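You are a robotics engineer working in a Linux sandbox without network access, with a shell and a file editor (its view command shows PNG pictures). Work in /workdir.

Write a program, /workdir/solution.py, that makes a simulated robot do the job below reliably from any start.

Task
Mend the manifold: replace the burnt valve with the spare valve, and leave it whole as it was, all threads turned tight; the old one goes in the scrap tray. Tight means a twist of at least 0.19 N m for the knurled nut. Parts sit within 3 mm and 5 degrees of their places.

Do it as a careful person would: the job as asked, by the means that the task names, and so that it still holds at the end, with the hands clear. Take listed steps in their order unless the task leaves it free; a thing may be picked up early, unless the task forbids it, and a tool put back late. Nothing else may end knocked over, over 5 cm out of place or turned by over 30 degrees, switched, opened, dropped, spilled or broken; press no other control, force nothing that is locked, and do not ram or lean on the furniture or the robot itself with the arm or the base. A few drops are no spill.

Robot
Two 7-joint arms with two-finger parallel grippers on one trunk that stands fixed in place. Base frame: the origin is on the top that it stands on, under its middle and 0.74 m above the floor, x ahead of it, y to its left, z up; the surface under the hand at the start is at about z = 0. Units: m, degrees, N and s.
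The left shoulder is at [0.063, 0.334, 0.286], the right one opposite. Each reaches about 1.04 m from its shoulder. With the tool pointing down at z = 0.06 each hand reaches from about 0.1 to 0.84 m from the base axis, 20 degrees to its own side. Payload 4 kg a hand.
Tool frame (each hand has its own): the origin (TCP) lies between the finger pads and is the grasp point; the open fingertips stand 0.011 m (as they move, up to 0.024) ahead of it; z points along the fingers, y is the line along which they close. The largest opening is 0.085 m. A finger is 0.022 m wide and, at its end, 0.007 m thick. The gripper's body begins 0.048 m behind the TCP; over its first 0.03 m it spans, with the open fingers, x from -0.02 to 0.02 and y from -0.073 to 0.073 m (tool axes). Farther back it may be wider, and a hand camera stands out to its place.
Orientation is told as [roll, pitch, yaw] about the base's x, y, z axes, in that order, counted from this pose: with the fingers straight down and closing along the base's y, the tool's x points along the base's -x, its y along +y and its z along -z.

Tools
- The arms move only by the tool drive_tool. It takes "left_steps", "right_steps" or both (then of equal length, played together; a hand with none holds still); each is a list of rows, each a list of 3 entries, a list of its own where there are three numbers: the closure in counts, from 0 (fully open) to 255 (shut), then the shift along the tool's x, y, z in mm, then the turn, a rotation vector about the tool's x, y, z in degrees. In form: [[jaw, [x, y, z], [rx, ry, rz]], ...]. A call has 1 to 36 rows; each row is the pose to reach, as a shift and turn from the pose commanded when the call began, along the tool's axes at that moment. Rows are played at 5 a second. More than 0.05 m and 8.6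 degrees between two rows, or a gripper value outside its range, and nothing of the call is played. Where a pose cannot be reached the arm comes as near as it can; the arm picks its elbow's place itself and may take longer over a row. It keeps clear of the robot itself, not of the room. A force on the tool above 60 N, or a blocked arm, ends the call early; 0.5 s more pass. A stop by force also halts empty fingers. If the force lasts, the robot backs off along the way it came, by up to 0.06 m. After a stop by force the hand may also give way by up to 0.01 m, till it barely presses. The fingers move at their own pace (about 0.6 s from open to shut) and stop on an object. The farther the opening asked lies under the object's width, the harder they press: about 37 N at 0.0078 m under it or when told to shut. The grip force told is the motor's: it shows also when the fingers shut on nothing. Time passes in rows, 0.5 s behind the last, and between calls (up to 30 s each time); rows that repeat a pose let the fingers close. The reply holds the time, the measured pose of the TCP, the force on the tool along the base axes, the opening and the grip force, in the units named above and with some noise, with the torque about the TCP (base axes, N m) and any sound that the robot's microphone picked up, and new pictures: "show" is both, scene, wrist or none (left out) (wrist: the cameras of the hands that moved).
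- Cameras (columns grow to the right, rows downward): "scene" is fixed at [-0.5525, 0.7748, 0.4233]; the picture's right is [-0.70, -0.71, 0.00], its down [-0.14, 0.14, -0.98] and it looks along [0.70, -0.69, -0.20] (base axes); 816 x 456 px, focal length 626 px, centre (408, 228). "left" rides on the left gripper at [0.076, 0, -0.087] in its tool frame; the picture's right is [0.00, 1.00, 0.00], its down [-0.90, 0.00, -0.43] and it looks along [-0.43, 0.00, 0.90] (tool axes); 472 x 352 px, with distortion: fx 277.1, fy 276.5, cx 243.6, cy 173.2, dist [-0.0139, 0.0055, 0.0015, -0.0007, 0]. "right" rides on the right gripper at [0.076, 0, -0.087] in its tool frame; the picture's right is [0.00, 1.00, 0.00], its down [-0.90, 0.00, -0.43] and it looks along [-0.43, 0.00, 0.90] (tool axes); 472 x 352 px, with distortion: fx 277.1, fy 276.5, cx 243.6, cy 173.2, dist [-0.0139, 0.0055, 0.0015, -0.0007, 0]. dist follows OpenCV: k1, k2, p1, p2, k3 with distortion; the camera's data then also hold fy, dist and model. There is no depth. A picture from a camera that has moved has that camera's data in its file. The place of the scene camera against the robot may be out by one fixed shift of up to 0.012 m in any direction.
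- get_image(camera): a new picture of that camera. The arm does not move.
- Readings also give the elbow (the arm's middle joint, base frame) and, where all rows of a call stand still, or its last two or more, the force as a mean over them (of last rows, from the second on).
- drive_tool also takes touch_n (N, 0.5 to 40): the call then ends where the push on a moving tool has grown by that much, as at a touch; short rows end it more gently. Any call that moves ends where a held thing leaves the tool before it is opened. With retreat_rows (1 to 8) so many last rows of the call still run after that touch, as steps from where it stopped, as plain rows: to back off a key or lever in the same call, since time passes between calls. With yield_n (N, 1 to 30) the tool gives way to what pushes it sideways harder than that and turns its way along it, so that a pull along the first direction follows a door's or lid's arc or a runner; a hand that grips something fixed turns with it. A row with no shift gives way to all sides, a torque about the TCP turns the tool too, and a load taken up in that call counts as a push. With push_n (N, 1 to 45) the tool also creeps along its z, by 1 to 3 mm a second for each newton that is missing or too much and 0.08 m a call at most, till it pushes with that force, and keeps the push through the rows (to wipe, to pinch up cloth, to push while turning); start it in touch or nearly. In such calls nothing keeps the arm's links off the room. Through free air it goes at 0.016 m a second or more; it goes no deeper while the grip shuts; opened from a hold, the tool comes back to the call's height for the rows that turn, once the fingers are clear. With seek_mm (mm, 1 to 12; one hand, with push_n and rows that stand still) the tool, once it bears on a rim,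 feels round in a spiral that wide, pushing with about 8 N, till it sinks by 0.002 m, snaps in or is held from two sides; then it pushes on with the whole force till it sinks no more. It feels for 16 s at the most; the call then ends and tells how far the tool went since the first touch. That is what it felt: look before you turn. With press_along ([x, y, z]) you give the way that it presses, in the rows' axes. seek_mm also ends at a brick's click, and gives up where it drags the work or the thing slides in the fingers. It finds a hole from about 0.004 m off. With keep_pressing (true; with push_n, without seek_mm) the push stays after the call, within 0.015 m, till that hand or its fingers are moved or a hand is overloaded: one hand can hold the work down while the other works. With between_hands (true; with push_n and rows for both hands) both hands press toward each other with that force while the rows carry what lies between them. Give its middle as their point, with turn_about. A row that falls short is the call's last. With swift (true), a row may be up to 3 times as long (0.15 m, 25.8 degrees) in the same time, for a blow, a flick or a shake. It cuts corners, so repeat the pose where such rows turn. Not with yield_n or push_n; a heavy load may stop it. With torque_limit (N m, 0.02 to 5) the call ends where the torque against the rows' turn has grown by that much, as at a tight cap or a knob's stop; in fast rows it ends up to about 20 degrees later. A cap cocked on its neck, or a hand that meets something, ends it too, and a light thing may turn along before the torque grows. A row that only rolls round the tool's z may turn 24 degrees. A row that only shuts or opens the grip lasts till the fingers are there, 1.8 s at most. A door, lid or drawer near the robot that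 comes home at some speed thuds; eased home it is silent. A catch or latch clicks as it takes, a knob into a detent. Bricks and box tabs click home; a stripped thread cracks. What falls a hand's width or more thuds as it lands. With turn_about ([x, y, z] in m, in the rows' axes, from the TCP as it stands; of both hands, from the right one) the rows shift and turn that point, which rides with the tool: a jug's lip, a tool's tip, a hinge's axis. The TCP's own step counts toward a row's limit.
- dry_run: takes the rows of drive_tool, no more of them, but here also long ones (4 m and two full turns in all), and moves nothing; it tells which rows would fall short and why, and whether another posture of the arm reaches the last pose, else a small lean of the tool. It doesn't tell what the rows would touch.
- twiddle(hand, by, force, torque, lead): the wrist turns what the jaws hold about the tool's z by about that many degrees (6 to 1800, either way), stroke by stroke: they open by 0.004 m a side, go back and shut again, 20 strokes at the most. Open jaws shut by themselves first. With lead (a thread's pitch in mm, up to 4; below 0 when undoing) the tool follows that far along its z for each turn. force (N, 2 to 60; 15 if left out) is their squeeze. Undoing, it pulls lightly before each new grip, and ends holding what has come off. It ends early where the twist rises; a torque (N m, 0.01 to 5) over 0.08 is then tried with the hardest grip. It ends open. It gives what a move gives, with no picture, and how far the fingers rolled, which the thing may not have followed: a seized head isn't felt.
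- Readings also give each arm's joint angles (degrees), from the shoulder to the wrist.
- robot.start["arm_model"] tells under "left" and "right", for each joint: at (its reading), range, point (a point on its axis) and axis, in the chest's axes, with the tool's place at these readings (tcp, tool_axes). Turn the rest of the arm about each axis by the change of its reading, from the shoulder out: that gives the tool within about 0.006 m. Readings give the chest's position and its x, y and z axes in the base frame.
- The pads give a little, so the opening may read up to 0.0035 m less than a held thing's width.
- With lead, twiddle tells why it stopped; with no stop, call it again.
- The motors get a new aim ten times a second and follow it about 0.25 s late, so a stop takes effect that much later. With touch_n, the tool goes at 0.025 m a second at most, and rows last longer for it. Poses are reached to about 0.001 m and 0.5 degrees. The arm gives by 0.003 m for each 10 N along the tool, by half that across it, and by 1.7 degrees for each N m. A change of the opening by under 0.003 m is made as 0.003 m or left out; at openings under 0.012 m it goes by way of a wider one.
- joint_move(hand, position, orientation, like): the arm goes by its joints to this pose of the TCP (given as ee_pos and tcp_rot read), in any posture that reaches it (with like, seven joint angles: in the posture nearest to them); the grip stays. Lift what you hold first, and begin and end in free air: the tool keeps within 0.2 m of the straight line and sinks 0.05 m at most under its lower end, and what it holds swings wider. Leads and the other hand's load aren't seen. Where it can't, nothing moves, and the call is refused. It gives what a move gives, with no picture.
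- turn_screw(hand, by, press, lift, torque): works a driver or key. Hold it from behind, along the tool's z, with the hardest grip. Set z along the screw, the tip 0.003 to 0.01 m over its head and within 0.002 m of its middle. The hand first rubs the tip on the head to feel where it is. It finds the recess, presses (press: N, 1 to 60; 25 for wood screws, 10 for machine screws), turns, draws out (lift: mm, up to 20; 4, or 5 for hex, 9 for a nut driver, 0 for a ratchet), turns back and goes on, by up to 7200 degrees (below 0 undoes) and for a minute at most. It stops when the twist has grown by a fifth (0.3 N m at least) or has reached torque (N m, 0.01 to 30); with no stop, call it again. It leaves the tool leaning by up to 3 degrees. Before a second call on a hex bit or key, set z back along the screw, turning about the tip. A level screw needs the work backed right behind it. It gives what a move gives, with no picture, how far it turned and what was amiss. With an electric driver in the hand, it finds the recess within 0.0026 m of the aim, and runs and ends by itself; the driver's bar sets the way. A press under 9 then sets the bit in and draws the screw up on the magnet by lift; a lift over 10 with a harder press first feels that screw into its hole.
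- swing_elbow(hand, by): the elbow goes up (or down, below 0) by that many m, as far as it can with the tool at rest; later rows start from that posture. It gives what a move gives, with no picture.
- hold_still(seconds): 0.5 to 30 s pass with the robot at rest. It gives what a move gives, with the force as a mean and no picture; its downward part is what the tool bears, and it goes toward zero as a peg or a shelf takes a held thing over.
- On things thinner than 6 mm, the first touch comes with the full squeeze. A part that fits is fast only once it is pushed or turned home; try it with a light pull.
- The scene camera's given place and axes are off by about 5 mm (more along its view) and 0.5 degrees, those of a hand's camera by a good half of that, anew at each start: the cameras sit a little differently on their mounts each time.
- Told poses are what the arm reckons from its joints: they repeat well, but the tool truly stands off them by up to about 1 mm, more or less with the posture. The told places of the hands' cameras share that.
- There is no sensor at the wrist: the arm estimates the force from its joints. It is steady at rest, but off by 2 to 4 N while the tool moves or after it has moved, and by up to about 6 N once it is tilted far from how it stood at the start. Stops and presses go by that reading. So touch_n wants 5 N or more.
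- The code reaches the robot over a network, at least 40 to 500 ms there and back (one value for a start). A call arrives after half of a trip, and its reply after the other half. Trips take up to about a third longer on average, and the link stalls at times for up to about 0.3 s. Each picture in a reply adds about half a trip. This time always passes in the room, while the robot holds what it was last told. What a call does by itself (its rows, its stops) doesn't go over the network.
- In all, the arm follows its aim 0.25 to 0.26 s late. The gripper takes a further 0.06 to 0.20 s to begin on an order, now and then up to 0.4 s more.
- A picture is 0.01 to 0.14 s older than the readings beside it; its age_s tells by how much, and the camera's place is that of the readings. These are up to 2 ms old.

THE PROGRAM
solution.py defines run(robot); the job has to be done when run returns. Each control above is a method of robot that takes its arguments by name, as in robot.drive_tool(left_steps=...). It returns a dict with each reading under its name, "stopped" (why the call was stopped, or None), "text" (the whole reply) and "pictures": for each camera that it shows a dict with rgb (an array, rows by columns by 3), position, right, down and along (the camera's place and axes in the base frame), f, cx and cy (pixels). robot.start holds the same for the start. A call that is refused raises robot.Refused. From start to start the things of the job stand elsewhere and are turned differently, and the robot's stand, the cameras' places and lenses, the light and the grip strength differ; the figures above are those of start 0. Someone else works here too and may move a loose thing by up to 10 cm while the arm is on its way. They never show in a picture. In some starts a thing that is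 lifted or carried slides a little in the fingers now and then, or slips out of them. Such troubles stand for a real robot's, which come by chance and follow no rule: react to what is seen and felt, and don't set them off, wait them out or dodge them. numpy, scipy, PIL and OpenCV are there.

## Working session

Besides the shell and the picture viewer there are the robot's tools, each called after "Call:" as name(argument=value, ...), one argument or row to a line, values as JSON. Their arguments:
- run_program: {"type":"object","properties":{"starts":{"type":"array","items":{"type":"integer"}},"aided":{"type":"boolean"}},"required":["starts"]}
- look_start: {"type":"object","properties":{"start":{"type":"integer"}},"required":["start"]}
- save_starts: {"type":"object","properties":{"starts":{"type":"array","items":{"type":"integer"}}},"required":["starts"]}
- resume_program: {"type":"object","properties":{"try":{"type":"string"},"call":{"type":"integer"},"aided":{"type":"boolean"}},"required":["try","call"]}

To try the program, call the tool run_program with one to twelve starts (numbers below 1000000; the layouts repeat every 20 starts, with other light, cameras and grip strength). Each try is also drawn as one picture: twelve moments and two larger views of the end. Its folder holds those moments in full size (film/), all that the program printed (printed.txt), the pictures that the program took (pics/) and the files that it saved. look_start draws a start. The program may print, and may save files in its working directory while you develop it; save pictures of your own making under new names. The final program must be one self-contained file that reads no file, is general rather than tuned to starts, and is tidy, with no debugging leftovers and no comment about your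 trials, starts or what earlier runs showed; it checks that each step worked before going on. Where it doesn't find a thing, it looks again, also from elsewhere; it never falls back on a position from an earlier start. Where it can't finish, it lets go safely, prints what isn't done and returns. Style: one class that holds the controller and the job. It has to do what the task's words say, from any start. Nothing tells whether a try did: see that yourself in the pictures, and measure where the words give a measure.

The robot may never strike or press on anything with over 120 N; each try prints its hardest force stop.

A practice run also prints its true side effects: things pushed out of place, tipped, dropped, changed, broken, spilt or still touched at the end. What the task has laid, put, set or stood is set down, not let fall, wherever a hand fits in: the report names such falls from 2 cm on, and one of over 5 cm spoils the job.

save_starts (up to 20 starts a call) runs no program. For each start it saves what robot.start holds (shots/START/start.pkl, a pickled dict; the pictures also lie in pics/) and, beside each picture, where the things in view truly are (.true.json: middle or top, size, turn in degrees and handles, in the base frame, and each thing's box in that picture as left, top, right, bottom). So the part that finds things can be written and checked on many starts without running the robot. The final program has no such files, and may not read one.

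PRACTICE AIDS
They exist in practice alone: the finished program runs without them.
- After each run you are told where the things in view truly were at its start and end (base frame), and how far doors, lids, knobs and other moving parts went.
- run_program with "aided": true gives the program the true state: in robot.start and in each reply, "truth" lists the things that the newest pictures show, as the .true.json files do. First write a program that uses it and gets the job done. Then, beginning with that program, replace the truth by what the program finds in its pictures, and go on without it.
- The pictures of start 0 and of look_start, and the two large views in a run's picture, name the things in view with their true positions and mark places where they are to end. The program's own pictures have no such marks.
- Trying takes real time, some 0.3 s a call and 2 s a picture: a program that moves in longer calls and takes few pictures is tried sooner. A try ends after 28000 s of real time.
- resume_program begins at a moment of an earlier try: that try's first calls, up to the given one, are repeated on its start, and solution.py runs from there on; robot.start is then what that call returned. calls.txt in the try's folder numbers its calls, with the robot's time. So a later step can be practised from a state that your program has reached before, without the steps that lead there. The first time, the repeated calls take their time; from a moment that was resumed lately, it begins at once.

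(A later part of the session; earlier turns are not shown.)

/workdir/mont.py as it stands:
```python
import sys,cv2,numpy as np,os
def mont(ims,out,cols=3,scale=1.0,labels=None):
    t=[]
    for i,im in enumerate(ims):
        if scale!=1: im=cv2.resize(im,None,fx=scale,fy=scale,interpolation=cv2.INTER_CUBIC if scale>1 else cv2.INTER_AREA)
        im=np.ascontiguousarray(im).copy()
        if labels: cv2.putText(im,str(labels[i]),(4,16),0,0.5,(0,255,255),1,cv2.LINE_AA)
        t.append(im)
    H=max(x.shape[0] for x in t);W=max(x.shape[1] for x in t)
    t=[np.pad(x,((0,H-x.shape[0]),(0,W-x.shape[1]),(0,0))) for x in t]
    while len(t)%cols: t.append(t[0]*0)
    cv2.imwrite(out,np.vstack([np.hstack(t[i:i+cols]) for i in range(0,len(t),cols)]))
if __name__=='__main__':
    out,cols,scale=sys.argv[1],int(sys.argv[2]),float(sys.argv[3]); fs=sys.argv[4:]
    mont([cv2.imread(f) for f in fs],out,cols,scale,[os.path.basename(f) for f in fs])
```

```bash
cd /workdir; cut -c1-300 runs/003_start0/printed.txt | sed "s/'name': 'knurled nut', //g; s/'size': \[0.027, 0.027, 0.017\], //g" | head -80; python3 mont.py v/a.png 4 1 $(ls runs/003_start0/pics/*left.png | sed -n '2,4p;9,10p;12,13p;17,20p')
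```

```text
go t 1.2 [0.3492, 0.0003, 0.3905] [-0.1, -0.3, -0.1] F [0.7, -0.9, 0.6] T [0.15, 0.19, -0.09] o 0.0853 0.0 q [44.0, 17.3, -6.9, 70.6, 2.2, 92.0, 129.6] stop None
go t 4.2 [0.2808, -0.1003, 0.33] [0.1, -0.1, 90.0] F [1.0, -0.5, 1.0] T [-0.14, 0.27, -0.08] o 0.0853 0.2 q [66.7, 24.0, 6.5, 71.7, -2.7, 84.6, 29.5] stop None
go t 5.8 [0.2387, -0.1218, 0.1792] [0.1, -0.1, 90.2] F [0.2, -0.4, 1.3] T [0.08, 0.03, -0.21] o 0.0432 0.0 q [72.3, 30.7, 6.3, 89.7, -3.8, 60.0, 24.8] stop None
go t 7.2 [0.2413, -0.1224, 0.1397] [0.1, -0.1, 90.2] F [0.1, -1.0, 0.7] T [0.14, 0.03, -0.03] o 0.0432 0.1 q [71.6, 33.8, 5.6, 92.6, -4.0, 53.9, 25.2] stop None
grip t 8.7 [0.2399, -0.1226, 0.1401] [0.1, 0.2, 89.6] F [-2.9, -1.1, 1.2] T [0.16, 0.03, -0.11] o 0.0268 36.9 q [71.5, 33.6, 5.4, 93.0, -4.0, 53.5, 25.7] stop None
tw t 36.2 [0.2396, -0.1221, 0.1414] [0.4, -0.1, -90.1] F [-0.4, 0.2, 0.5] T [-0.29, -0.03, -0.13] o 0.0408 0.1 q [95.1, 38.4, 43.2, 94.1, -29.3, 59.1, -132.8] stop None
   >> {'stopped': None, 'time_s': 36.2, 'fingers rolled': -360.0, 'strokes': 3}
[{'centre': [0.24, -0.122, 0.121], 'yaw': -90.0, 'tilt': 0, 'foot_top_z': [0.113, 0.13]}, {'centre': [0.24, -0.178, 0.12], 'yaw': -90.0, 'tilt': 0, 'foot_top_z': [0.112, 0.129]}]
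tw t 73.5 [0.2397, -0.1222, 0.1418] [0.5, 0.0, -90.0] F [0.0, -0.8, -0.8] T [-0.1, -0.1, -0.21] o 0.0408 0.1 q [90.4, 36.4, 34.9, 93.6, -23.3, 57.3, -138.0] stop None
   >> {'stopped': None, 'time_s': 73.5, 'fingers rolled': -360.0, 'strokes': 3}
[{'centre': [0.24, -0.122, 0.122], 'yaw': -90.0, 'tilt': 0, 'foot_top_z': [0.114, 0.131]}, {'centre': [0.24, -0.178, 0.12], 'yaw': -90.0, 'tilt': 0, 'foot_top_z': [0.112, 0.129]}]
tw t 110.7 [0.2398, -0.1225, 0.1435] [0.1, 0.4, -90.3] F [1.1, -1.5, 0.2] T [0.14, 0.01, -0.15] o 0.0408 0.0 q [87.1, 35.6, 29.7, 92.8, -19.7, 57.2, -140.9] stop None
   >> {'stopped': None, 'time_s': 110.7, 'fingers rolled': -360.0, 'strokes': 3}
[{'centre': [0.24, -0.122, 0.123], 'yaw': -90.0, 'tilt': 0, 'foot_top_z': [0.115, 0.132]}, {'centre': [0.24, -0.178, 0.12], 'yaw': -90.0, 'tilt': 0, 'foot_top_z': [0.112, 0.129]}]
tw t 147.7 [0.2399, -0.1227, 0.1451] [-0.5, 0.4, -90.1] F [0.4, -1.0, -0.8] T [-0.12, 0.0, -0.09] o 0.0408 0.1 q [84.6, 35.1, 26.3, 92.3, -17.9, 57.4, -142.5] stop None
   >> {'stopped': None, 'time_s': 147.7, 'fingers rolled': -360.0, 'strokes': 3}
[{'centre': [0.24, -0.122, 0.124], 'yaw': -91.0, 'tilt': 0, 'foot_top_z': [0.116, 0.133]}, {'centre': [0.24, -0.178, 0.12], 'yaw': -90.0, 'tilt': 0, 'foot_top_z': [0.112, 0.129]}]
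tw t 185.0 [0.2403, -0.1227, 0.1466] [-0.8, 0.2, -90.4] F [1.8, -1.0, -0.4] T [-0.07, 0.34, -0.17] o 0.0408 0.1 q [84.0, 34.9, 25.7, 92.2, -17.7, 57.5, -142.2] stop None
   >> {'stopped': None, 'time_s': 185.0, 'fingers rolled': -360.0, 'strokes': 3}
[{'centre': [0.24, -0.122, 0.125], 'yaw': -91.0, 'tilt': 0, 'foot_top_z': [0.117, 0.134]}, {'centre': [0.24, -0.178, 0.12], 'yaw': -90.0, 'tilt': 0, 'foot_top_z': [0.112, 0.129]}]
tw t 222.3 [0.2398, -0.1229, 0.1473] [-0.4, 0.0, -90.4] F [-0.2, 0.2, 0.0] T [-0.02, -0.19, -0.37] o 0.0408 0.0 q [84.4, 34.6, 25.8, 92.6, -17.6, 57.1, -142.4] stop None
   >> {'stopped': None, 'time_s': 222.3, 'fingers rolled': -360.0, 'strokes': 3}
[{'centre': [0.24, -0.122, 0.126], 'yaw': -92.0, 'tilt': 0, 'foot_top_z': [0.118, 0.135]}, {'centre': [0.24, -0.178, 0.12], 'yaw': -90.0, 'tilt': 0, 'foot_top_z': [0.112, 0.129]}]
go t 223.6 [0.2401, -0.1225, 0.1779] [-0.4, -0.1, -90.4] F [0.9, -1.2, 0.0] T [0.12, -0.03, -0.23] o 0.0 22.7 q [84.9, 32.2, 26.7, 90.3, -16.3, 61.4, -143.5] stop stopped in row 3 (left hand): the held thing left the tool; the commanded pose is now the measured one
go t 228.9 [0.3404, -0.1996, 0.1904] [0.0, -0.2, 90.0] F [-0.5, -0.1, 0.1] T [-0.13, -0.09, -0.38] o 0.0 22.2 q [54.2, 46.4, -17.6, 60.0, 13.1, 75.6, 20.1] stop None
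go t 230.7 [0.3399, -0.2005, 0.0399] [0.1, 0.3, 90.1] F [0.2, -0.5, -0.9] T [-0.02, -0.11, -0.34] o 0.0 22.4 q [54.2, 55.8, -15.8, 70.4, 15.5, 55.7, 17.7] stop None
go t 232.6 [0.3403, -0.2002, 0.0244] [-0.2, 0.0, 90.1] F [-0.5, 0.1, 0.9] T [-0.05, -0.06, -0.21] o 0.0 22.8 q [54.7, 57.0, -15.2, 70.7, 16.0, 54.2, 17.3] stop stopped in row 7 (left hand): the force on the tool changed by as much as was asked; the commanded pose now lies on the row's line, as far a
   >> {'stopped': "stopped in row 7 (left hand): the force on the tool changed by as much as was asked; the commanded pose now lies on the row's line, as far along as the tool got", 'time_s': 232.6, "left joints allow a turn about the tool's z of": [180.0, -230.0], 'stopped in row 7 (left hand)': "t
grip t 234.0 [0.3401, -0.2005, 0.0245] [-0.3, 0.0, 90.2] F [0.6, -1.1, -0.2] T [0.12, 0.01, -0.21] o 0.0436 0.1 q [54.7, 57.0, -15.2, 70.7, 16.0, 54.1, 17.2] stop None
go t 235.0 [0.3396, -0.1997, 0.0703] [0.2, 0.2, 89.6] F [0.9, -0.4, 0.2] T [-0.23, 0.01, -0.25] o 0.0436 0.1 q [54.0, 53.3, -16.4, 69.4, 15.0, 59.2, 18.6] stop None
go t 236.3 [0.3397, -0.2008, 0.19] [-0.2, -0.1, 90.1] F [0.2, 0.3, -0.3] T [-0.25, 0.03, -0.17] o 0.0436 0.0 q [54.3, 46.3, -17.6, 60.2, 13.2, 75.3, 19.8] stop None
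go t 237.7 [0.2403, -0.178, 0.1798] [0.2, -0.1, 90.1] F [0.8, -0.7, 0.2] T [-0.06, -0.13, -0.16] o 0.0436 0.0 q [59.8, 38.8, -18.6, 77.0, 12.4, 66.3, 10.2] stop None
go t 239.1 [0.2399, -0.178, 0.139] [0.0, 0.0, 90.1] F [0.3, -1.6, -0.4] T [0.33, -0.06, -0.3] o 0.0436 0.0 q [60.2, 41.3, -17.9, 80.6, 13.5, 60.3, 9.2] stop None
grip t 240.6 [0.2398, -0.1781, 0.1394] [0.0, 0.0, 90.1] F [-0.1, -1.4, -0.2] T [0.32, -0.08, -0.33] o 0.0268 36.7 q [60.2, 41.3, -18.0, 80.6, 13.5, 60.3, 9.2] stop None
tw t 317.6 [0.2399, -0.1787, 0.1421] [-0.2, -0.3, -59.6] F [0.0, -0.3, -0.3] T [-0.02, -0.04, -0.33] o 0.0408 0.0 q [90.6, 42.6, 36.2, 82.1, -26.7, 63.6, -170.2] stop None
   >> {'stopped': None, 'time_s': 317.6, 'fingers rolled': -930.0, 'strokes': 6}
[{'centre': [0.24, -0.122, 0.126], 'yaw': -92.0, 'tilt': 0, 'foot_top_z': [0.118, 0.135]}, {'centre': [0.24, -0.178, 0.123], 'yaw': 120.0, 'tilt': 0, 'foot_top_z': [0.114, 0.131]}]
tw t 387.2 [0.2394, -0.1783, 0.1435] [0.6, -0.8, -60.1] F [1.3, -0.8, 0.5] T [0.07, 0.18, -0.16] o 0.0408 0.0 q [91.5, 42.4, 36.8, 82.6, -26.3, 63.1, -170.3] stop None
   >> {'stopped': None, 'time_s': 387.2, 'fingers rolled': -720.0, 'strokes': 5}
[{'centre': [0.24, -0.122, 0.126], 'yaw': -92.0, 'tilt': 0, 'foot_top_z': [0.118, 0.135]}, {'centre': [0.24, -0.178, 0.125], 'yaw': 120.0, 'tilt': 0, 'foot_top_z': [0.116, 0.133]}]
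tw t 461.4 [0.2395, -0.1783, 0.1442] [0.1, 1.1, 152.9] F [0.8, -0.1, 0.4] T [-0.09, 0.03, -0.02] o 0.0408 0.1 q [70.6, 38.8, -0.3, 81.8, 1.0, 58.5, -44.4] stop it turns too hard, or the strokes slip, at about 0.55 N m
   >> {'stopped': 'it turns too hard, or the strokes slip, at about 0.55 N m', 'time_s': 461.4, 'fingers rolled': -540.0, 'strokes': 6}
[{'centre': [0.24, -0.122, 0.126], 'yaw': -92.0, 'tilt': 0, 'foot_top_z': [0.118, 0.135]}, {'centre': [0.24, -0.178, 0.126], 'yaw': -58.0, 'tilt': 0, 'foot_top_z': [0.118, 0.135]}]
tw t 539.1 [0.2398, -0.1804, 0.1455] [0.3, -0.6, -68.1] F [1.4, 0.2, 0.2] T [-0.18, 0.15, -0.1] o 0.0408 0.1 q [88.2, 41.4, 31.1, 81.7, -22.3, 62.5, -165.2] stop None
   >> {'stopped': None, 'time_s': 539.1, 'fingers rolled': -680.0, 'strokes': 7}
[{'centre': [0.24, -0.122, 0.126], 'yaw': -92.0, 'tilt': 0, 'foot_top_z': [0.118, 0.135]}, {'centre': [0.24, -0.178, 0.126], 'yaw': 173.0, 'tilt': 0, 'foot_top_z': [0.118, 0.135]}]
tw t 559.1 [0.2393, -0.1779, 0.15] [0.5, -0.6, -58.2] F [0.6, 0.6, -0.9] T [-0.44, 0.02, -0.35] o 0.0264 37.0 q [93.5, 43.0, 41.0, 82.0, -29.0, 65.2, -170.1] stop it has come off its thread and is still held
   >> {'stopped': 'it has come off its thread and is still held', 'time_s': 559.1, 'fingers rolled': -190.0, 'strokes': 2}
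[{'centre': [0.24, -0.122, 0.126], 'yaw': -92.0, 'tilt': 0, 'foot_top_z': [0.118, 0.135]}, {'centre': [0.24, -0.178, 0.132], 'yaw': -127.0, 'tilt': 0, 'foot_top_z': [0.123, 0.14]}]
go t 560.4 [0.2389, -0.178, 0.181] [0.5, -0.6, -58.3] F [0.9, -0.2, -2.2] T [-0.15, 0.05, -0.24] o 0.0264 36.7 q [93.8, 40.9, 41.9, 79.5, -27.4, 69.3, -171.4] stop None
go t 562.0 [0.2561, -0.1715, 0.1817] [0.1, -0.7, -32.6] F [0.6, 0.4, 0.3] T [-0.25, -0.09, -0.06] o 0.0264 36.4 q [105.1, 57.8, 81.9, 80.0, -56.8, 87.8, -175.3] stop None
go t 563.2 [0.2601, -0.1703, 0.1753] [0.4, -0.7, -27.0] F [1.2, 0.2, 0.1] T [-0.15, 0.12, -0.27] o 0.0264 36.7 q [105.4, 66.6, 94.5, 80.3, -67.1, 97.3, -175.5] stop None
Traceback (most recent call last):
  File "solution.py", line 62, in run
    r=b.go(h,[0.34,-0.2+0.06*k,0.015],R,step=0.004,touch_n=6); short(r)
  File "solution.py", line 27, in go
    r=s.call('drive_tool',**{h+'_steps':rows},**k)
  File "solution.py", line 11, in call
    r=getattr(s.r,name)(**k)
Refused: the rows must be a list of 1 to 36 entries
```

View /workdir/v/a.png

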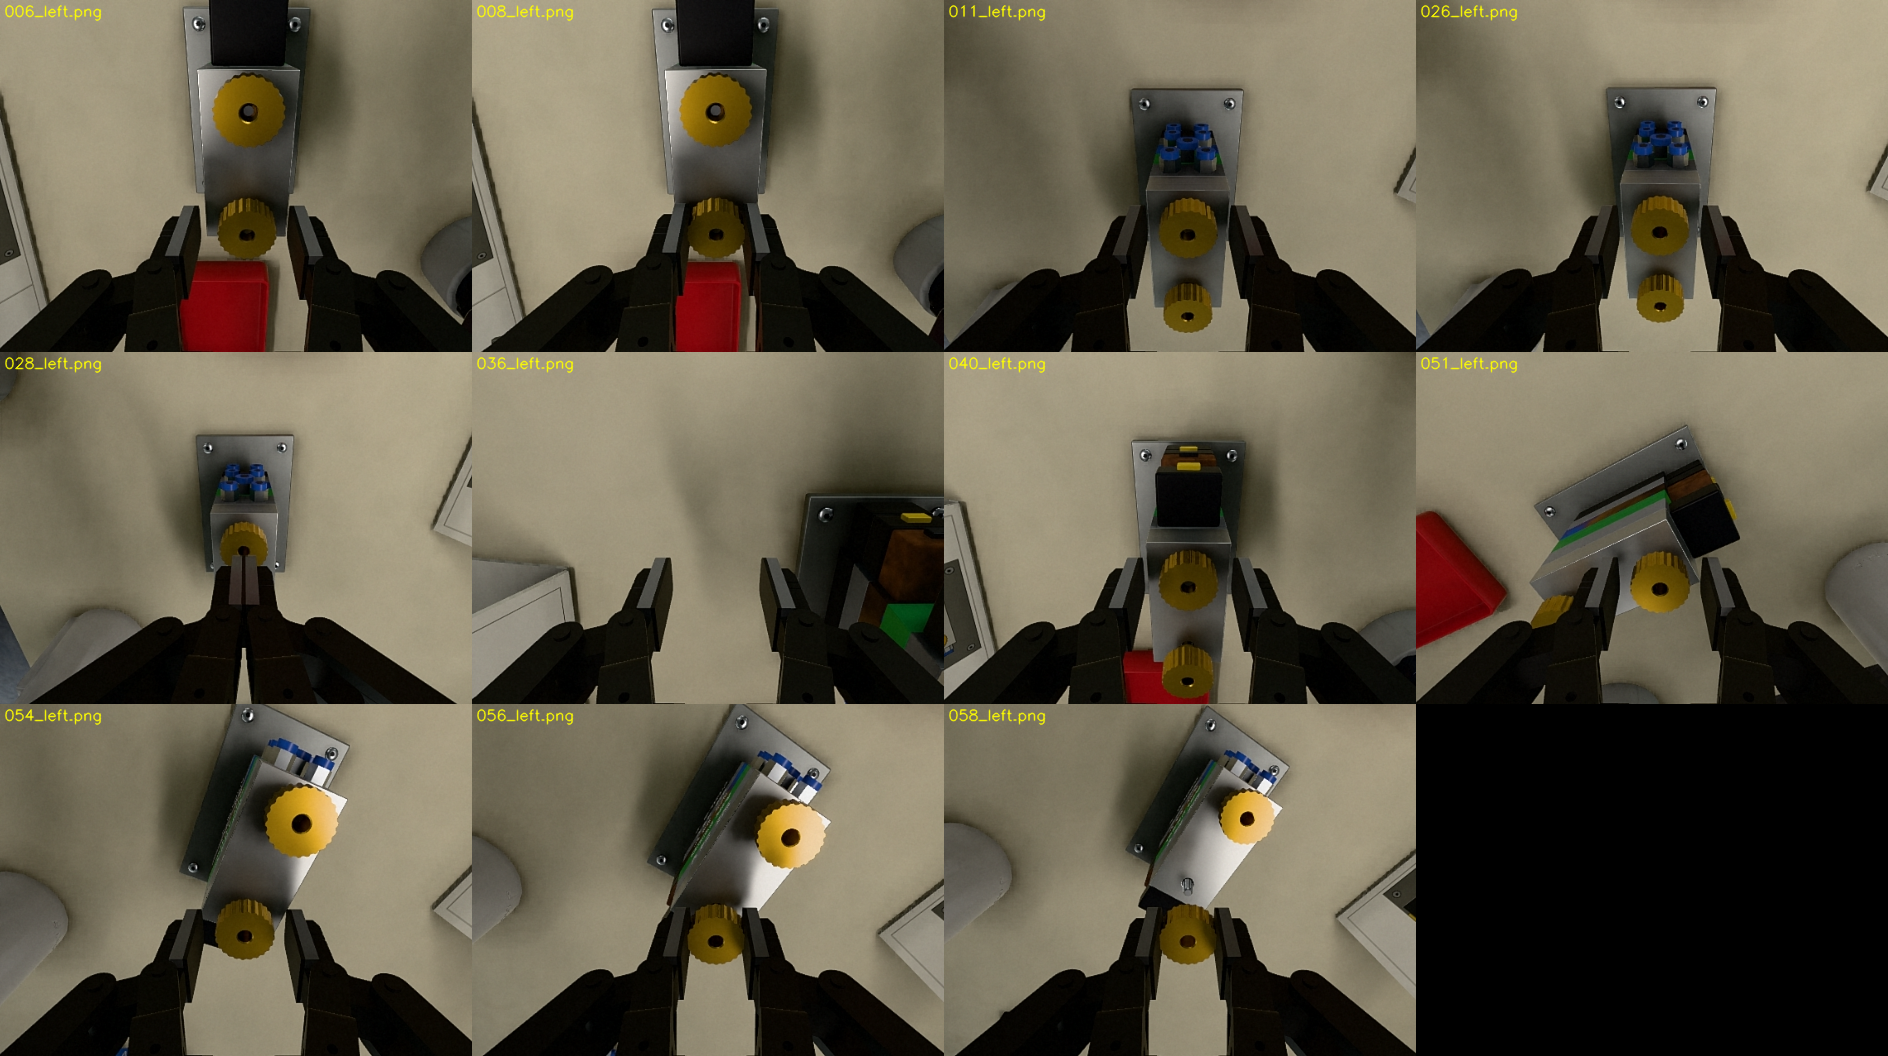

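```bash
cd /workdir; cat > base.py <<'E'
import numpy as np, cv2, pickle, time
from scipy.spatial.transform import Rotation as Rot
R0=np.diag([-1.,1.,-1.])
def rpy(r,p,y): return Rot.from_euler('xyz',[r,p,y],degrees=True).as_matrix()@R0
def short(r): 
    print('   >>',{k:v for k,v in r.items() if not k.startswith(('left_','right_','chest','truth','pictures','text','stopped','time_s'))})
class B:
    def __init__(s,robot):
        s.r=robot; s.last=robot.start; s.jaw={'left':0,'right':0}; s.n=0; s.log=[]
    def pose(s,h): return np.array(s.last[h+'_ee_pos']),rpy(*s.last[h+'_tcp_rot'])
    def call(s,name,**k):
        r=getattr(s.r,name)(**k)
        if 'time_s' in r and 'left_ee_pos' in r: s.last=r
        return r
    def rep(s,h,tag=''):
        r=s.last
        print(tag,r['time_s'],r[h+'_ee_pos'],r[h+'_tcp_rot'],'F',r[h+'_contact_force'],'T',r[h+'_torque'][2],'o',r[h+'_opening'],r[h+'_grip_force'],'q1,7',r[h+'_joint angles'][0],r[h+'_joint angles'][6],r['stopped'] or '',r.get('sound',''))
    def rows(s,h,p,R,jaw,step=0.04,rot=8):
        p0,Ra=s.pose(h)
        d=Ra.T@(np.array(p)-p0); w=Rot.from_matrix(Ra.T@R).as_rotvec(degrees=True)
        n=int(min(34,max(1,np.ceil(np.linalg.norm(d)/step),np.ceil(np.linalg.norm(w)/rot))))
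        return [[int(jaw),(d*1000*i/n).tolist(),(w*i/n).tolist()] for i in range(1,n+1)]
    def go(s,h,p,R=None,jaw=None,step=0.04,hold=0,**k):
        if jaw is not None: s.jaw[h]=jaw
        if R is None: R=s.pose(h)[1]
        rows=s.rows(h,p,R,s.jaw[h],step)
        rows+= [rows[-1]]*hold
        r=s.call('drive_tool',**{h+'_steps':rows},**k)
        s.rep(h,'go')
        return r
    def roll(s,h,ang,dz=0,rate=24,**k):
        n=int(np.ceil(abs(ang)/rate))
        rows=[[s.jaw[h],[0,0,dz*i/n],[0,0,ang*i/n]] for i in range(1,n+1)]
        r=s.call('drive_tool',**{h+'_steps':rows},**k); s.rep(h,'roll'); return r
    def grip(s,h,jaw):
        s.jaw[h]=jaw
        r=s.call('drive_tool',**{h+'_steps':[[jaw,[0,0,0],[0,0,0]]]*1})
        s.rep(h,'grip'); return r
    def shot(s,h,tag):
        r=s.call('get_image',camera=h)
        s.log.append((tag,h,{k:v for k,v in r.items()},dict(s.last)))
        pickle.dump(s.log,open('log.pkl','wb'))
        print('shot',len(s.log)-1,tag)
        return r
E
cat > e3.py <<'E'
def run(robot):
    b=B(robot); h='left'
    M=np.array([0.24,-0.15,0]); R=rpy(0,0,90)
    b.go(h,[0.35,0.0,0.39],rpy(0,0,0))
    b.go(h,[0.28,-0.1,0.33],R)
    for k,dy in enumerate((0.028,-0.028)):
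        N=M+[0,dy,0]
        b.go(h,N+[0,0,0.18],rpy(0,0,-5),jaw=135,hold=1)
        for i in range(10):
            b.go(h,N+[0,0,0.139+min(6,i*2/3)/1000],rpy(0,0,-5),step=0.02,hold=1)
            b.grip(h,255)
            b.roll(h,-240,-0.67)
            if i==9: break
            b.grip(h,135)
            b.roll(h,240)
        p,Rn=b.pose(h)
        b.go(h,p+[0,0,0.003],Rn,hold=2)
        b.go(h,p+[0,0,0.03],Rn,step=0.01); 
        b.roll(h,145); b.shot(h,'lift')
        P=np.array([0.35,-0.06+0.06*k,0])
        b.go(h,P+[0,0,0.19],R)
        b.go(h,P+[0,0,0.04],R,hold=1)
        r=b.go(h,P+[0,0,0.015],R,step=0.004,touch_n=6); b.shot(h,'set')
        b.grip(h,125)
        b.go(h,P+[0,0,0.07],R); b.shot(h,'down')
        b.go(h,P+[0,0,0.19],R)
    b.go(h,M+[0,0,0.18],R,jaw=60,hold=1);b.shot(h,'nonuts')
E
cat base.py e3.py > solution.py
```

```text
(no output)
```

Call:
run_program(
  starts=[0],
  aided=true,
)

```text
start 0: the program ran to its end; ended at 245 s after 126 calls; force stops 0; side effects: none; picture: runs/004_start0/film.png
truly, at the start (base frame, m): grey valve middle [0.24, -0.161, 0.037], turned -90.0 degrees; spare valve middle [0.219, -0.52, 0.009], turned -152.0 degrees; feed plate middle [0.24, -0.144, 0.07], turned -90.0 degrees; grey valve middle [0.24, -0.161, 0.087], turned -90.0 degrees; end cover middle [0.24, -0.15, 0.104], turned -90.0 degrees; knurled nut middle [0.24, -0.122, 0.12], turned -90.0 degrees; knurled nut middle [0.24, -0.178, 0.12], turned -90.0 degrees; burnt valve middle [0.24, -0.161, 0.053], turned -90.0 degrees; valve leaflet middle [0.561, 0.025, 0.133], turned -97.0 degrees; scrap tray middle [0.27, 0.1, 0.015], turned -90.0 degrees
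truly, at the end (base frame, m): grey valve middle [0.24, -0.161, 0.037], turned -90.0 degrees; spare valve middle [0.219, -0.52, 0.009], turned -152.0 degrees; feed plate middle [0.24, -0.144, 0.071], turned -90.0 degrees; grey valve middle [0.24, -0.161, 0.088], turned -90.0 degrees; end cover middle [0.24, -0.15, 0.104], turned -90.0 degrees; knurled nut middle [0.35, -0.058, 0.009], turned 15.0 degrees; knurled nut middle [0.35, 0.0, 0.009], turned 12.0 degrees; burnt valve middle [0.24, -0.161, 0.054], turned -90.0 degrees; scrap tray top [0.267, 0.101, 0.004], turned -91.0 degrees; scrap tray middle [0.267, 0.101, 0.015], turned -91.0 degrees; valve leaflet middle [0.561, 0.025, 0.133], turned -97.0 degrees
0.5, 0.4, -0.2] T -0.29 o 0.0264 37.1 q1,7 104.1 -87.9  
grip 208.8 [0.2396, -0.1787, 0.1447] [-0.1, 0.0, -125.0] F [-0.5, -0.3, -0.4] T -0.24 o 0.0404 0.0 q1,7 104.1 -87.9  
roll 212.5 [0.2401, -0.1783, 0.1446] [0.2, 0.0, -4.9] F [0.3, -0.7, -0.9] T -0.25 o 0.0404 0.1 q1,7 41.7 81.4  
go 213.5 [0.24, -0.1782, 0.1443] [0.2, 0.0, -4.8] F [0.1, -1.0, -1.2] T -0.21 o 0.0404 0.1 q1,7 41.8 81.4  
grip 214.5 [0.2399, -0.1786, 0.1445] [0.1, 0.0, -4.9] F [0.8, -2.2, -1.0] T -0.27 o 0.0264 37.1 q1,7 41.8 81.4  
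roll 218.4 [0.2396, -0.1783, 0.1453] [0.3, -0.2, -124.5] F [-0.2, -2.3, 0.1] T -0.07 o 0.0264 37.1 q1,7 103.4 -89.7  
grip 219.3 [0.2398, -0.1779, 0.145] [-0.1, -0.1, -124.9] F [0.7, -1.2, -0.1] T -0.16 o 0.04 0.1 q1,7 103.1 -89.4  
roll 223.1 [0.2407, -0.178, 0.145] [-0.2, 0.1, -4.9] F [0.8, -1.1, 0.5] T -0.29 o 0.04 0.0 q1,7 39.5 78.0  
go 224.1 [0.2389, -0.1781, 0.1446] [0.3, -0.2, -4.8] F [-0.2, -1.2, 0.3] T -0.23 o 0.04 0.1 q1,7 40.2 77.8  
grip 225.3 [0.2389, -0.1781, 0.1446] [0.3, -0.2, -4.8] F [-0.1, -1.3, 0.5] T -0.23 o 0.0264 36.3 q1,7 40.1 77.8  
roll 229.1 [0.2398, -0.178, 0.1457] [0.0, 0.2, -124.7] F [2.7, -0.2, -0.5] T -0.4 o 0.0264 36.5 q1,7 103.7 -89.0  
go 230.2 [0.2395, -0.1781, 0.1476] [0.1, 0.3, -125.0] F [2.3, 0.2, -2.5] T -0.37 o 0.0264 37.0 q1,7 103.8 -89.0  
go 231.5 [0.2388, -0.1777, 0.1766] [0.1, 0.1, -124.7] F [0.1, -1.2, -2.0] T -0.36 o 0.0264 36.8 q1,7 103.9 -90.8  
roll 233.9 [0.2399, -0.1772, 0.1762] [0.0, -0.3, 90.4] F [0.9, -0.3, -0.9] T -0.29 o 0.0264 37.2 q1,7 45.7 -6.4  
shot 3 lift
go 235.9 [0.3498, 0.0001, 0.1903] [0.1, 0.1, 90.1] F [0.2, -0.3, -0.5] T -0.27 o 0.0264 37.1 q1,7 13.8 12.3  
go 237.4 [0.35, -0.0006, 0.0395] [0.0, 0.1, 89.6] F [0.2, -0.8, 0.3] T -0.09 o 0.0264 36.7 q1,7 21.3 1.2  
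go 239.2 [0.35, -0.0009, 0.0268] [0.1, 0.1, 90.2] F [-0.3, -1.0, 0.4] T -0.34 o 0.0264 36.7 q1,7 22.2 0.0 stopped in row 6 (left hand): the force on the tool changed by as much as was asked; the commanded pose now lies on the row's line, as far along as the tool got 
shot 4 set
grip 240.6 [0.3502, -0.0008, 0.0267] [0.1, 0.1, 90.2] F [0.1, -0.8, 0.0] T -0.34 o 0.0432 0.0 q1,7 22.2 0.0  
go 241.6 [0.3493, 0.0003, 0.0705] [-0.4, -0.2, 90.1] F [-0.3, 0.6, 0.1] T -0.29 o 0.0432 0.1 q1,7 20.3 3.0  
shot 5 down
go 242.9 [0.3504, 0.0001, 0.1902] [0.0, 0.1, 90.1] F [0.2, 0.1, -0.5] T -0.42 o 0.0432 0.1 q1,7 13.8 12.3  
go 244.7 [0.2395, -0.1496, 0.1796] [0.2, -0.1, 89.7] F [0.8, 0.0, 0.2] T -0.34 o 0.0652 0.0 q1,7 42.8 -4.9  
shot 6 nonuts
```

```bash
cd /workdir; cut -c1-200 runs/004_start0/printed.txt | sed -n '3,18p;45,66p;105,130p'; tail -3 runs/004_start0/calls.txt
```

```text
go 7.4 [0.2394, -0.1224, 0.1795] [0.0, 0.0, -5.0] F [1.5, -1.0, 1.4] T 0.04 o 0.0404 0.0 q1,7 58.3 108.8  
go 8.8 [0.2399, -0.1217, 0.1388] [0.0, 0.0, -4.9] F [0.4, 0.0, 0.6] T -0.31 o 0.0404 0.1 q1,7 59.4 108.6  
grip 10.0 [0.2397, -0.1225, 0.1389] [-0.1, 0.0, -4.9] F [0.8, -2.2, 0.5] T -0.31 o 0.0268 36.9 q1,7 59.4 108.6  
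roll 14.1 [0.2398, -0.1223, 0.1393] [0.0, -0.4, -124.6] F [0.8, -3.7, 1.7] T -0.19 o 0.0268 36.6 q1,7 105.1 -83.8  
grip 15.1 [0.2399, -0.1215, 0.1396] [0.1, 0.1, -125.1] F [0.5, -0.1, 0.5] T -0.22 o 0.0404 0.1 q1,7 105.3 -83.7  
roll 18.8 [0.2401, -0.1223, 0.1399] [-0.3, 0.0, -5.0] F [-0.1, -0.9, 0.9] T -0.21 o 0.0404 0.0 q1,7 31.6 73.7  
go 19.7 [0.2398, -0.1222, 0.1395] [-0.1, 0.0, -4.8] F [-0.8, -1.1, 0.6] T -0.23 o 0.0404 0.0 q1,7 31.8 73.4  
grip 20.9 [0.2398, -0.1226, 0.14] [0.1, 0.4, -4.8] F [0.0, -3.7, 0.5] T -0.34 o 0.0268 37.2 q1,7 31.8 73.8  
roll 24.6 [0.2396, -0.1225, 0.1403] [-0.1, -0.1, -124.7] F [0.5, -2.2, 0.3] T -0.37 o 0.0268 35.9 q1,7 105.8 -83.0  
grip 25.6 [0.2397, -0.1209, 0.1405] [-0.1, -0.1, -124.7] F [0.0, -0.3, 1.0] T -0.35 o 0.0404 0.1 q1,7 105.8 -83.0  
roll 29.3 [0.2405, -0.1213, 0.1401] [0.1, 0.0, -5.0] F [-0.1, 0.4, 0.8] T -0.17 o 0.0404 0.0 q1,7 31.4 72.8  
go 30.3 [0.2394, -0.1221, 0.1408] [0.2, 0.0, -4.7] F [0.7, -0.3, 1.0] T -0.14 o 0.0404 0.1 q1,7 31.6 72.5  
grip 31.5 [0.2393, -0.1224, 0.1408] [0.2, 0.0, -4.7] F [0.4, -1.8, 1.0] T -0.13 o 0.0268 36.8 q1,7 31.7 72.5  
roll 35.4 [0.2399, -0.122, 0.1413] [0.0, 0.1, -124.7] F [1.7, -1.0, 0.7] T -0.16 o 0.0268 36.7 q1,7 106.4 -82.4  
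grip 36.3 [0.239, -0.1224, 0.1413] [-0.1, 0.1, -124.8] F [0.0, -0.8, 1.1] T -0.2 o 0.0404 0.0 q1,7 106.5 -82.5  
roll 40.0 [0.2398, -0.122, 0.1413] [0.0, 0.1, -5.1] F [0.3, -0.1, 1.0] T -0.32 o 0.0404 0.1 q1,7 32.1 74.6  
grip 95.0 [0.2402, -0.1224, 0.1438] [0.2, 0.2, -4.7] F [-0.3, -2.7, 1.2] T -0.33 o 0.026 36.8 q1,7 32.1 74.2  
roll 98.7 [0.2397, -0.1225, 0.145] [0.0, 0.2, -124.6] F [0.2, -1.9, 0.9] T -0.32 o 0.026 36.6 q1,7 106.3 -83.3  
grip 99.7 [0.24, -0.1221, 0.1448] [0.1, 0.2, -125.0] F [0.5, -1.1, 0.7] T -0.32 o 0.04 0.1 q1,7 106.3 -82.8  
roll 103.4 [0.241, -0.1218, 0.1451] [0.0, 0.2, -5.0] F [0.6, -0.3, -0.6] T -0.16 o 0.04 0.0 q1,7 31.7 74.6  
go 104.4 [0.2391, -0.1222, 0.1444] [0.1, 0.1, -4.7] F [1.0, -0.4, -0.5] T -0.14 o 0.04 0.2 q1,7 32.1 74.1  
grip 105.4 [0.2387, -0.1223, 0.1445] [0.5, -0.2, -4.7] F [-1.0, -0.2, 1.4] T -0.2 o 0.026 36.9 q1,7 32.5 74.0  
roll 109.1 [0.2401, -0.1216, 0.1454] [0.2, 0.5, -124.8] F [2.8, 1.0, 0.7] T -0.17 o 0.026 36.9 q1,7 106.6 -83.4  
go 110.3 [0.2398, -0.1216, 0.1471] [0.3, 0.5, -124.8] F [3.5, 0.2, -1.8] T -0.19 o 0.026 36.6 q1,7 106.7 -83.5  
go 111.5 [0.2393, -0.1223, 0.1768] [-0.3, 0.3, -124.9] F [-0.1, -1.8, -0.6] T -0.31 o 0.026 36.9 q1,7 106.6 -85.4  
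roll 114.0 [0.2401, -0.122, 0.1764] [-0.1, -0.2, 90.3] F [0.7, -0.9, -0.8] T -0.13 o 0.026 37.2 q1,7 40.0 -5.2  
shot 0 lift
go 115.5 [0.3498, -0.0608, 0.1903] [0.1, -0.1, 89.8] F [-0.2, -1.3, -0.9] T -0.27 o 0.026 37.4 q1,7 24.7 11.0  
go 117.1 [0.3496, -0.0598, 0.04] [0.0, -0.1, 89.7] F [0.5, -0.3, -0.1] T -0.27 o 0.026 36.9 q1,7 29.3 2.4  
go 118.9 [0.3505, -0.0601, 0.0269] [0.0, -0.2, 90.3] F [0.2, -0.8, 1.1] T -0.21 o 0.026 36.5 q1,7 29.9 1.4 stopped in row 6 (left hand): the force on the tool changed by as much as was asked; the comm
shot 1 set
grip 120.0 [0.3505, -0.0601, 0.0268] [0.0, -0.2, 90.3] F [0.4, -1.0, 0.5] T -0.21 o 0.0432 0.1 q1,7 29.9 1.4  
go 121.1 [0.3497, -0.0596, 0.0702] [0.1, 0.3, 89.7] F [0.8, -0.8, -1.2] T -0.3 o 0.0432 0.1 q1,7 28.0 4.6  
shot 2 down
go 122.6 [0.3491, -0.0596, 0.1905] [-0.3, -0.1, 90.4] F [0.1, -0.3, 0.7] T -0.24 o 0.0432 0.1 q1,7 24.9 10.2  
go 125.8 [0.2397, -0.1785, 0.1798] [0.0, 0.3, -5.4] F [0.3, 0.2, -0.2] T -0.28 o 0.04 0.2 q1,7 40.1 81.1  
go 127.2 [0.2407, -0.1779, 0.1388] [-0.1, -0.1, -4.8] F [1.5, -0.8, 0.6] T -0.28 o 0.04 0.1 q1,7 39.9 78.1  
grip 128.2 [0.2406, -0.1785, 0.1386] [-0.2, -0.1, -4.8] F [1.3, -2.9, 0.5] T -0.26 o 0.0268 36.9 q1,7 39.9 78.1  
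go 213.5 [0.24, -0.1782, 0.1443] [0.2, 0.0, -4.8] F [0.1, -1.0, -1.2] T -0.21 o 0.0404 0.1 q1,7 41.8 81.4  
grip 214.5 [0.2399, -0.1786, 0.1445] [0.1, 0.0, -4.9] F [0.8, -2.2, -1.0] T -0.27 o 0.0264 37.1 q1,7 41.8 81.4  
roll 218.4 [0.2396, -0.1783, 0.1453] [0.3, -0.2, -124.5] F [-0.2, -2.3, 0.1] T -0.07 o 0.0264 37.1 q1,7 103.4 -89.7  
grip 219.3 [0.2398, -0.1779, 0.145] [-0.1, -0.1, -124.9] F [0.7, -1.2, -0.1] T -0.16 o 0.04 0.1 q1,7 103.1 -89.4  
roll 223.1 [0.2407, -0.178, 0.145] [-0.2, 0.1, -4.9] F [0.8, -1.1, 0.5] T -0.29 o 0.04 0.0 q1,7 39.5 78.0  
go 224.1 [0.2389, -0.1781, 0.1446] [0.3, -0.2, -4.8] F [-0.2, -1.2, 0.3] T -0.23 o 0.04 0.1 q1,7 40.2 77.8  
grip 225.3 [0.2389, -0.1781, 0.1446] [0.3, -0.2, -4.8] F [-0.1, -1.3, 0.5] T -0.23 o 0.0264 36.3 q1,7 40.1 77.8  
roll 229.1 [0.2398, -0.178, 0.1457] [0.0, 0.2, -124.7] F [2.7, -0.2, -0.5] T -0.4 o 0.0264 36.5 q1,7 103.7 -89.0  
go 230.2 [0.2395, -0.1781, 0.1476] [0.1, 0.3, -125.0] F [2.3, 0.2, -2.5] T -0.37 o 0.0264 37.0 q1,7 103.8 -89.0  
go 231.5 [0.2388, -0.1777, 0.1766] [0.1, 0.1, -124.7] F [0.1, -1.2, -2.0] T -0.36 o 0.0264 36.8 q1,7 103.9 -90.8  
roll 233.9 [0.2399, -0.1772, 0.1762] [0.0, -0.3, 90.4] F [0.9, -0.3, -0.9] T -0.29 o 0.0264 37.2 q1,7 45.7 -6.4  
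shot 3 lift
go 235.9 [0.3498, 0.0001, 0.1903] [0.1, 0.1, 90.1] F [0.2, -0.3, -0.5] T -0.27 o 0.0264 37.1 q1,7 13.8 12.3  
go 237.4 [0.35, -0.0006, 0.0395] [0.0, 0.1, 89.6] F [0.2, -0.8, 0.3] T -0.09 o 0.0264 36.7 q1,7 21.3 1.2  
go 239.2 [0.35, -0.0009, 0.0268] [0.1, 0.1, 90.2] F [-0.3, -1.0, 0.4] T -0.34 o 0.0264 36.7 q1,7 22.2 0.0 stopped in row 6 (left hand): the force on the tool changed by as much as was asked; the comma
shot 4 set
grip 240.6 [0.3502, -0.0008, 0.0267] [0.1, 0.1, 90.2] F [0.1, -0.8, 0.0] T -0.34 o 0.0432 0.0 q1,7 22.2 0.0  
go 241.6 [0.3493, 0.0003, 0.0705] [-0.4, -0.2, 90.1] F [-0.3, 0.6, 0.1] T -0.29 o 0.0432 0.1 q1,7 20.3 3.0  
shot 5 down
go 242.9 [0.3504, 0.0001, 0.1902] [0.0, 0.1, 90.1] F [0.2, 0.1, -0.5] T -0.42 o 0.0432 0.1 q1,7 13.8 12.3  
go 244.7 [0.2395, -0.1496, 0.1796] [0.2, -0.1, 89.7] F [0.8, 0.0, 0.2] T -0.34 o 0.0652 0.0 q1,7 42.8 -4.9  
shot 6 nonuts
124 242.9 s drive_tool
125 244.7 s drive_tool
126 244.8 s get_image
```

```bash
cd /workdir; cat > e4.py <<'E'
def run(robot):
    b=B(robot); h='left'; b.jaw[h]=60
    M=np.array([0.24,-0.15,0]); R=rpy(0,0,90)
    for i in range(4):
        b.go(h,M+[0,0,0.16],R)
    b.shot(h,'cover')
    for i in range(3):
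        b.call('drive_tool',left_steps=[[60,[0,0,0],[0,0,0]]]*2); b.rep(h,'still')
    for i in range(5):
        b.call('drive_tool',left_steps=[[60,[0.3,0,0],[0,0,0]]]*1); b.rep(h,'+.3')
    for i in range(5):
        b.call('drive_tool',left_steps=[[60,[0,-0.3,0],[0,0,0]]]*1); b.rep(h,'-.3')
    spots=[(0.345,-0.2),(0.135,-0.13),(0.24,-0.33),None]
    for k,zb in enumerate((0.096,0.0795,0.0625,0.0455)):
        b.go(h,M+[0,0,0.16],R,jaw=70)
        b.go(h,M+[0,0,zb+0.026],R,step=0.02); b.go(h,M+[0,0,zb+0.026],R); b.shot(h,'pre%d'%k)
        b.grip(h,255); b.shot(h,'grip%d'%k)
        p,Rn=b.pose(h)
        b.go(h,[p[0],p[1],0.16],Rn,step=0.01); b.shot(h,'lift%d'%k)
        b.go(h,[p[0],p[1],0.19],Rn)
        if spots[k]:
            P=np.array([*spots[k],0])
        else: P=np.array([0.28,0.09,0.004])
        b.go(h,P+[0,0,0.19],R);b.shot(h,'over%d'%k)
        b.go(h,P+[0,0,0.04],R)
        r=b.go(h,P+[0,0,0.015],R,step=0.004,touch_n=6)
        b.grip(h,70)
        b.go(h,P+[0,0,0.07],R); b.shot(h,'down%d'%k)
        b.go(h,P+[0,0,0.19],R)
        b.go(h,M+[0,0,0.17],R); b.shot(h,'rods%d'%k)
    b.go(h,M+[0,0,0.15],R); b.shot(h,'rods')
    b.go(h,M+[0,0,0.16],rpy(0,0,180)); b.shot(h,'rods')
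    b.go(h,M+[0,0,0.16],rpy(0,0,90))
    b.go(h,M+[0,0,0.16],rpy(0,0,0)); b.shot(h,'rods')
    b.go(h,M+[0,0,0.33],R); b.shot(h,'all')
E
cat base.py e4.py > solution.py
```

```text
(no output)
```

Call:
resume_program(
  try="runs/004_start0",
  call=126,
  aided=true,
)

```text
start 0: the program ran to its end; ended at 347 s after 103 calls; force stops 0; side effects: none; picture: runs/005_start0/film.png
truly, at the start (base frame, m): grey valve middle [0.24, -0.161, 0.037], turned -90.0 degrees; spare valve middle [0.219, -0.52, 0.009], turned -152.0 degrees; feed plate middle [0.24, -0.144, 0.07], turned -90.0 degrees; grey valve middle [0.24, -0.161, 0.087], turned -90.0 degrees; end cover middle [0.24, -0.15, 0.104], turned -90.0 degrees; knurled nut middle [0.24, -0.122, 0.12], turned -90.0 degrees; knurled nut middle [0.24, -0.178, 0.12], turned -90.0 degrees; burnt valve middle [0.24, -0.161, 0.053], turned -90.0 degrees; valve leaflet middle [0.561, 0.025, 0.133], turned -97.0 degrees; scrap tray middle [0.27, 0.1, 0.015], turned -90.0 degrees
truly, at the end (base frame, m): grey valve middle [0.24, -0.161, 0.037], turned -90.0 degrees; spare valve middle [0.219, -0.52, 0.009], turned -152.0 degrees; feed plate middle [0.24, -0.323, 0.009], turned -90.0 degrees; grey valve middle [0.135, -0.141, 0.009], turned -90.0 degrees; end cover middle [0.345, -0.2, 0.008], turned -90.0 degrees; knurled nut middle [0.35, -0.058, 0.009], turned 15.0 degrees; knurled nut middle [0.35, 0.0, 0.009], turned 12.0 degrees; burnt valve middle [0.285, 0.079, 0.013], turned -90.0 degrees; scrap tray top [0.273, 0.1, 0.004], turned -91.0 degrees; scrap tray middle [0.273, 0.1, 0.015], turned -91.0 degrees; valve leaflet middle [0.561, 0.025, 0.133], turned -97.0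 degrees
63.9 1.2  
shot 17 down2
go 310.4 [0.2388, -0.3306, 0.1892] [-0.1, -0.2, 90.0] F [0.3, -1.1, 0.3] T -0.28 o 0.062 0.0 q1,7 68.2 6.8  
go 312.3 [0.2411, -0.15, 0.1698] [-0.2, 0.1, 89.9] F [0.9, -1.3, -0.1] T -0.02 o 0.062 0.0 q1,7 43.6 -4.8  
shot 18 rods2
go 313.2 [0.24, -0.1496, 0.1601] [-0.2, 0.0, 89.9] F [0.3, 0.0, 0.9] T -0.31 o 0.062 0.1 q1,7 43.8 -5.3  
go 315.6 [0.2396, -0.1509, 0.0726] [0.2, 0.0, 89.9] F [-0.1, -0.7, -1.0] T -0.18 o 0.062 0.1 q1,7 45.3 -9.8  
go 316.4 [0.2406, -0.15, 0.0716] [0.2, 0.0, 89.9] F [0.3, -0.8, -1.0] T -0.22 o 0.062 0.0 q1,7 45.2 -9.8  
shot 19 pre3
grip 318.0 [0.2405, -0.1501, 0.0715] [0.2, 0.0, 89.9] F [0.4, -0.8, -0.9] T -0.24 o 0.042 36.7 q1,7 45.2 -9.7  
shot 20 grip3
go 320.7 [0.2402, -0.1504, 0.1601] [0.2, 0.0, 89.9] F [0.6, -0.1, -3.5] T -0.45 o 0.042 36.9 q1,7 43.6 -5.0  
shot 21 lift3
go 321.6 [0.2404, -0.1498, 0.19] [0.2, 0.0, 89.9] F [0.2, 0.1, -2.1] T -0.46 o 0.042 36.4 q1,7 43.3 -3.5  
go 323.6 [0.2795, 0.0909, 0.1936] [0.0, 0.2, 90.3] F [0.5, -0.7, -1.4] T -0.25 o 0.042 36.6 q1,7 0.1 18.6  
shot 22 over3
go 325.1 [0.2804, 0.0895, 0.0441] [-0.4, -0.2, 89.9] F [0.8, -0.8, -0.2] T -0.19 o 0.042 36.6 q1,7 20.6 -5.4  
go 326.9 [0.2801, 0.0903, 0.0304] [0.1, 0.0, 89.9] F [0.5, 0.0, 1.8] T -0.16 o 0.042 37.1 q1,7 22.0 -6.9 stopped in row 6 (left hand): the force on the tool changed by as much as was asked; the commanded pose now lies on the row's line, as far along as the tool got 
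grip 328.1 [0.2801, 0.0903, 0.0304] [0.1, 0.0, 89.9] F [1.0, 0.3, 0.8] T -0.19 o 0.062 0.1 q1,7 22.0 -6.9  
go 329.1 [0.2793, 0.0903, 0.0745] [0.0, 0.1, 89.9] F [0.5, -0.1, 0.3] T -0.2 o 0.062 0.0 q1,7 15.7 0.6  
shot 23 down3
go 330.5 [0.2802, 0.089, 0.1933] [0.0, 0.1, 89.9] F [-0.5, -1.0, -0.3] T -0.24 o 0.062 0.0 q1,7 0.6 18.6  
go 332.5 [0.2404, -0.1506, 0.169] [0.4, -0.4, 90.4] F [-0.1, 0.2, -0.2] T -0.27 o 0.062 0.0 q1,7 43.8 -4.8  
shot 24 rods3
go 333.6 [0.2409, -0.1494, 0.1498] [-0.2, 0.1, 89.9] F [0.6, -0.9, 0.3] T -0.2 o 0.062 0.0 q1,7 43.4 -6.4  
shot 25 rods
go 336.8 [0.2401, -0.1495, 0.1599] [0.2, 0.1, -179.9] F [1.6, -0.6, 0.8] T -0.01 o 0.062 0.0 q1,7 55.1 -82.7  
shot 26 rods
go 339.9 [0.2401, -0.1506, 0.1604] [0.0, -0.4, 89.6] F [0.1, -0.4, 0.8] T -0.27 o 0.062 0.1 q1,7 44.0 -4.9  
go 343.0 [0.2403, -0.1503, 0.1603] [-0.4, -0.1, 0.4] F [0.7, -0.2, 0.0] T -0.02 o 0.062 0.1 q1,7 36.0 72.6  
shot 27 rods
go 346.3 [0.2398, -0.1495, 0.3298] [0.1, 0.0, 89.7] F [1.4, 0.4, -1.2] T -0.4 o 0.062 0.1 q1,7 44.4 1.5  
shot 28 all
```

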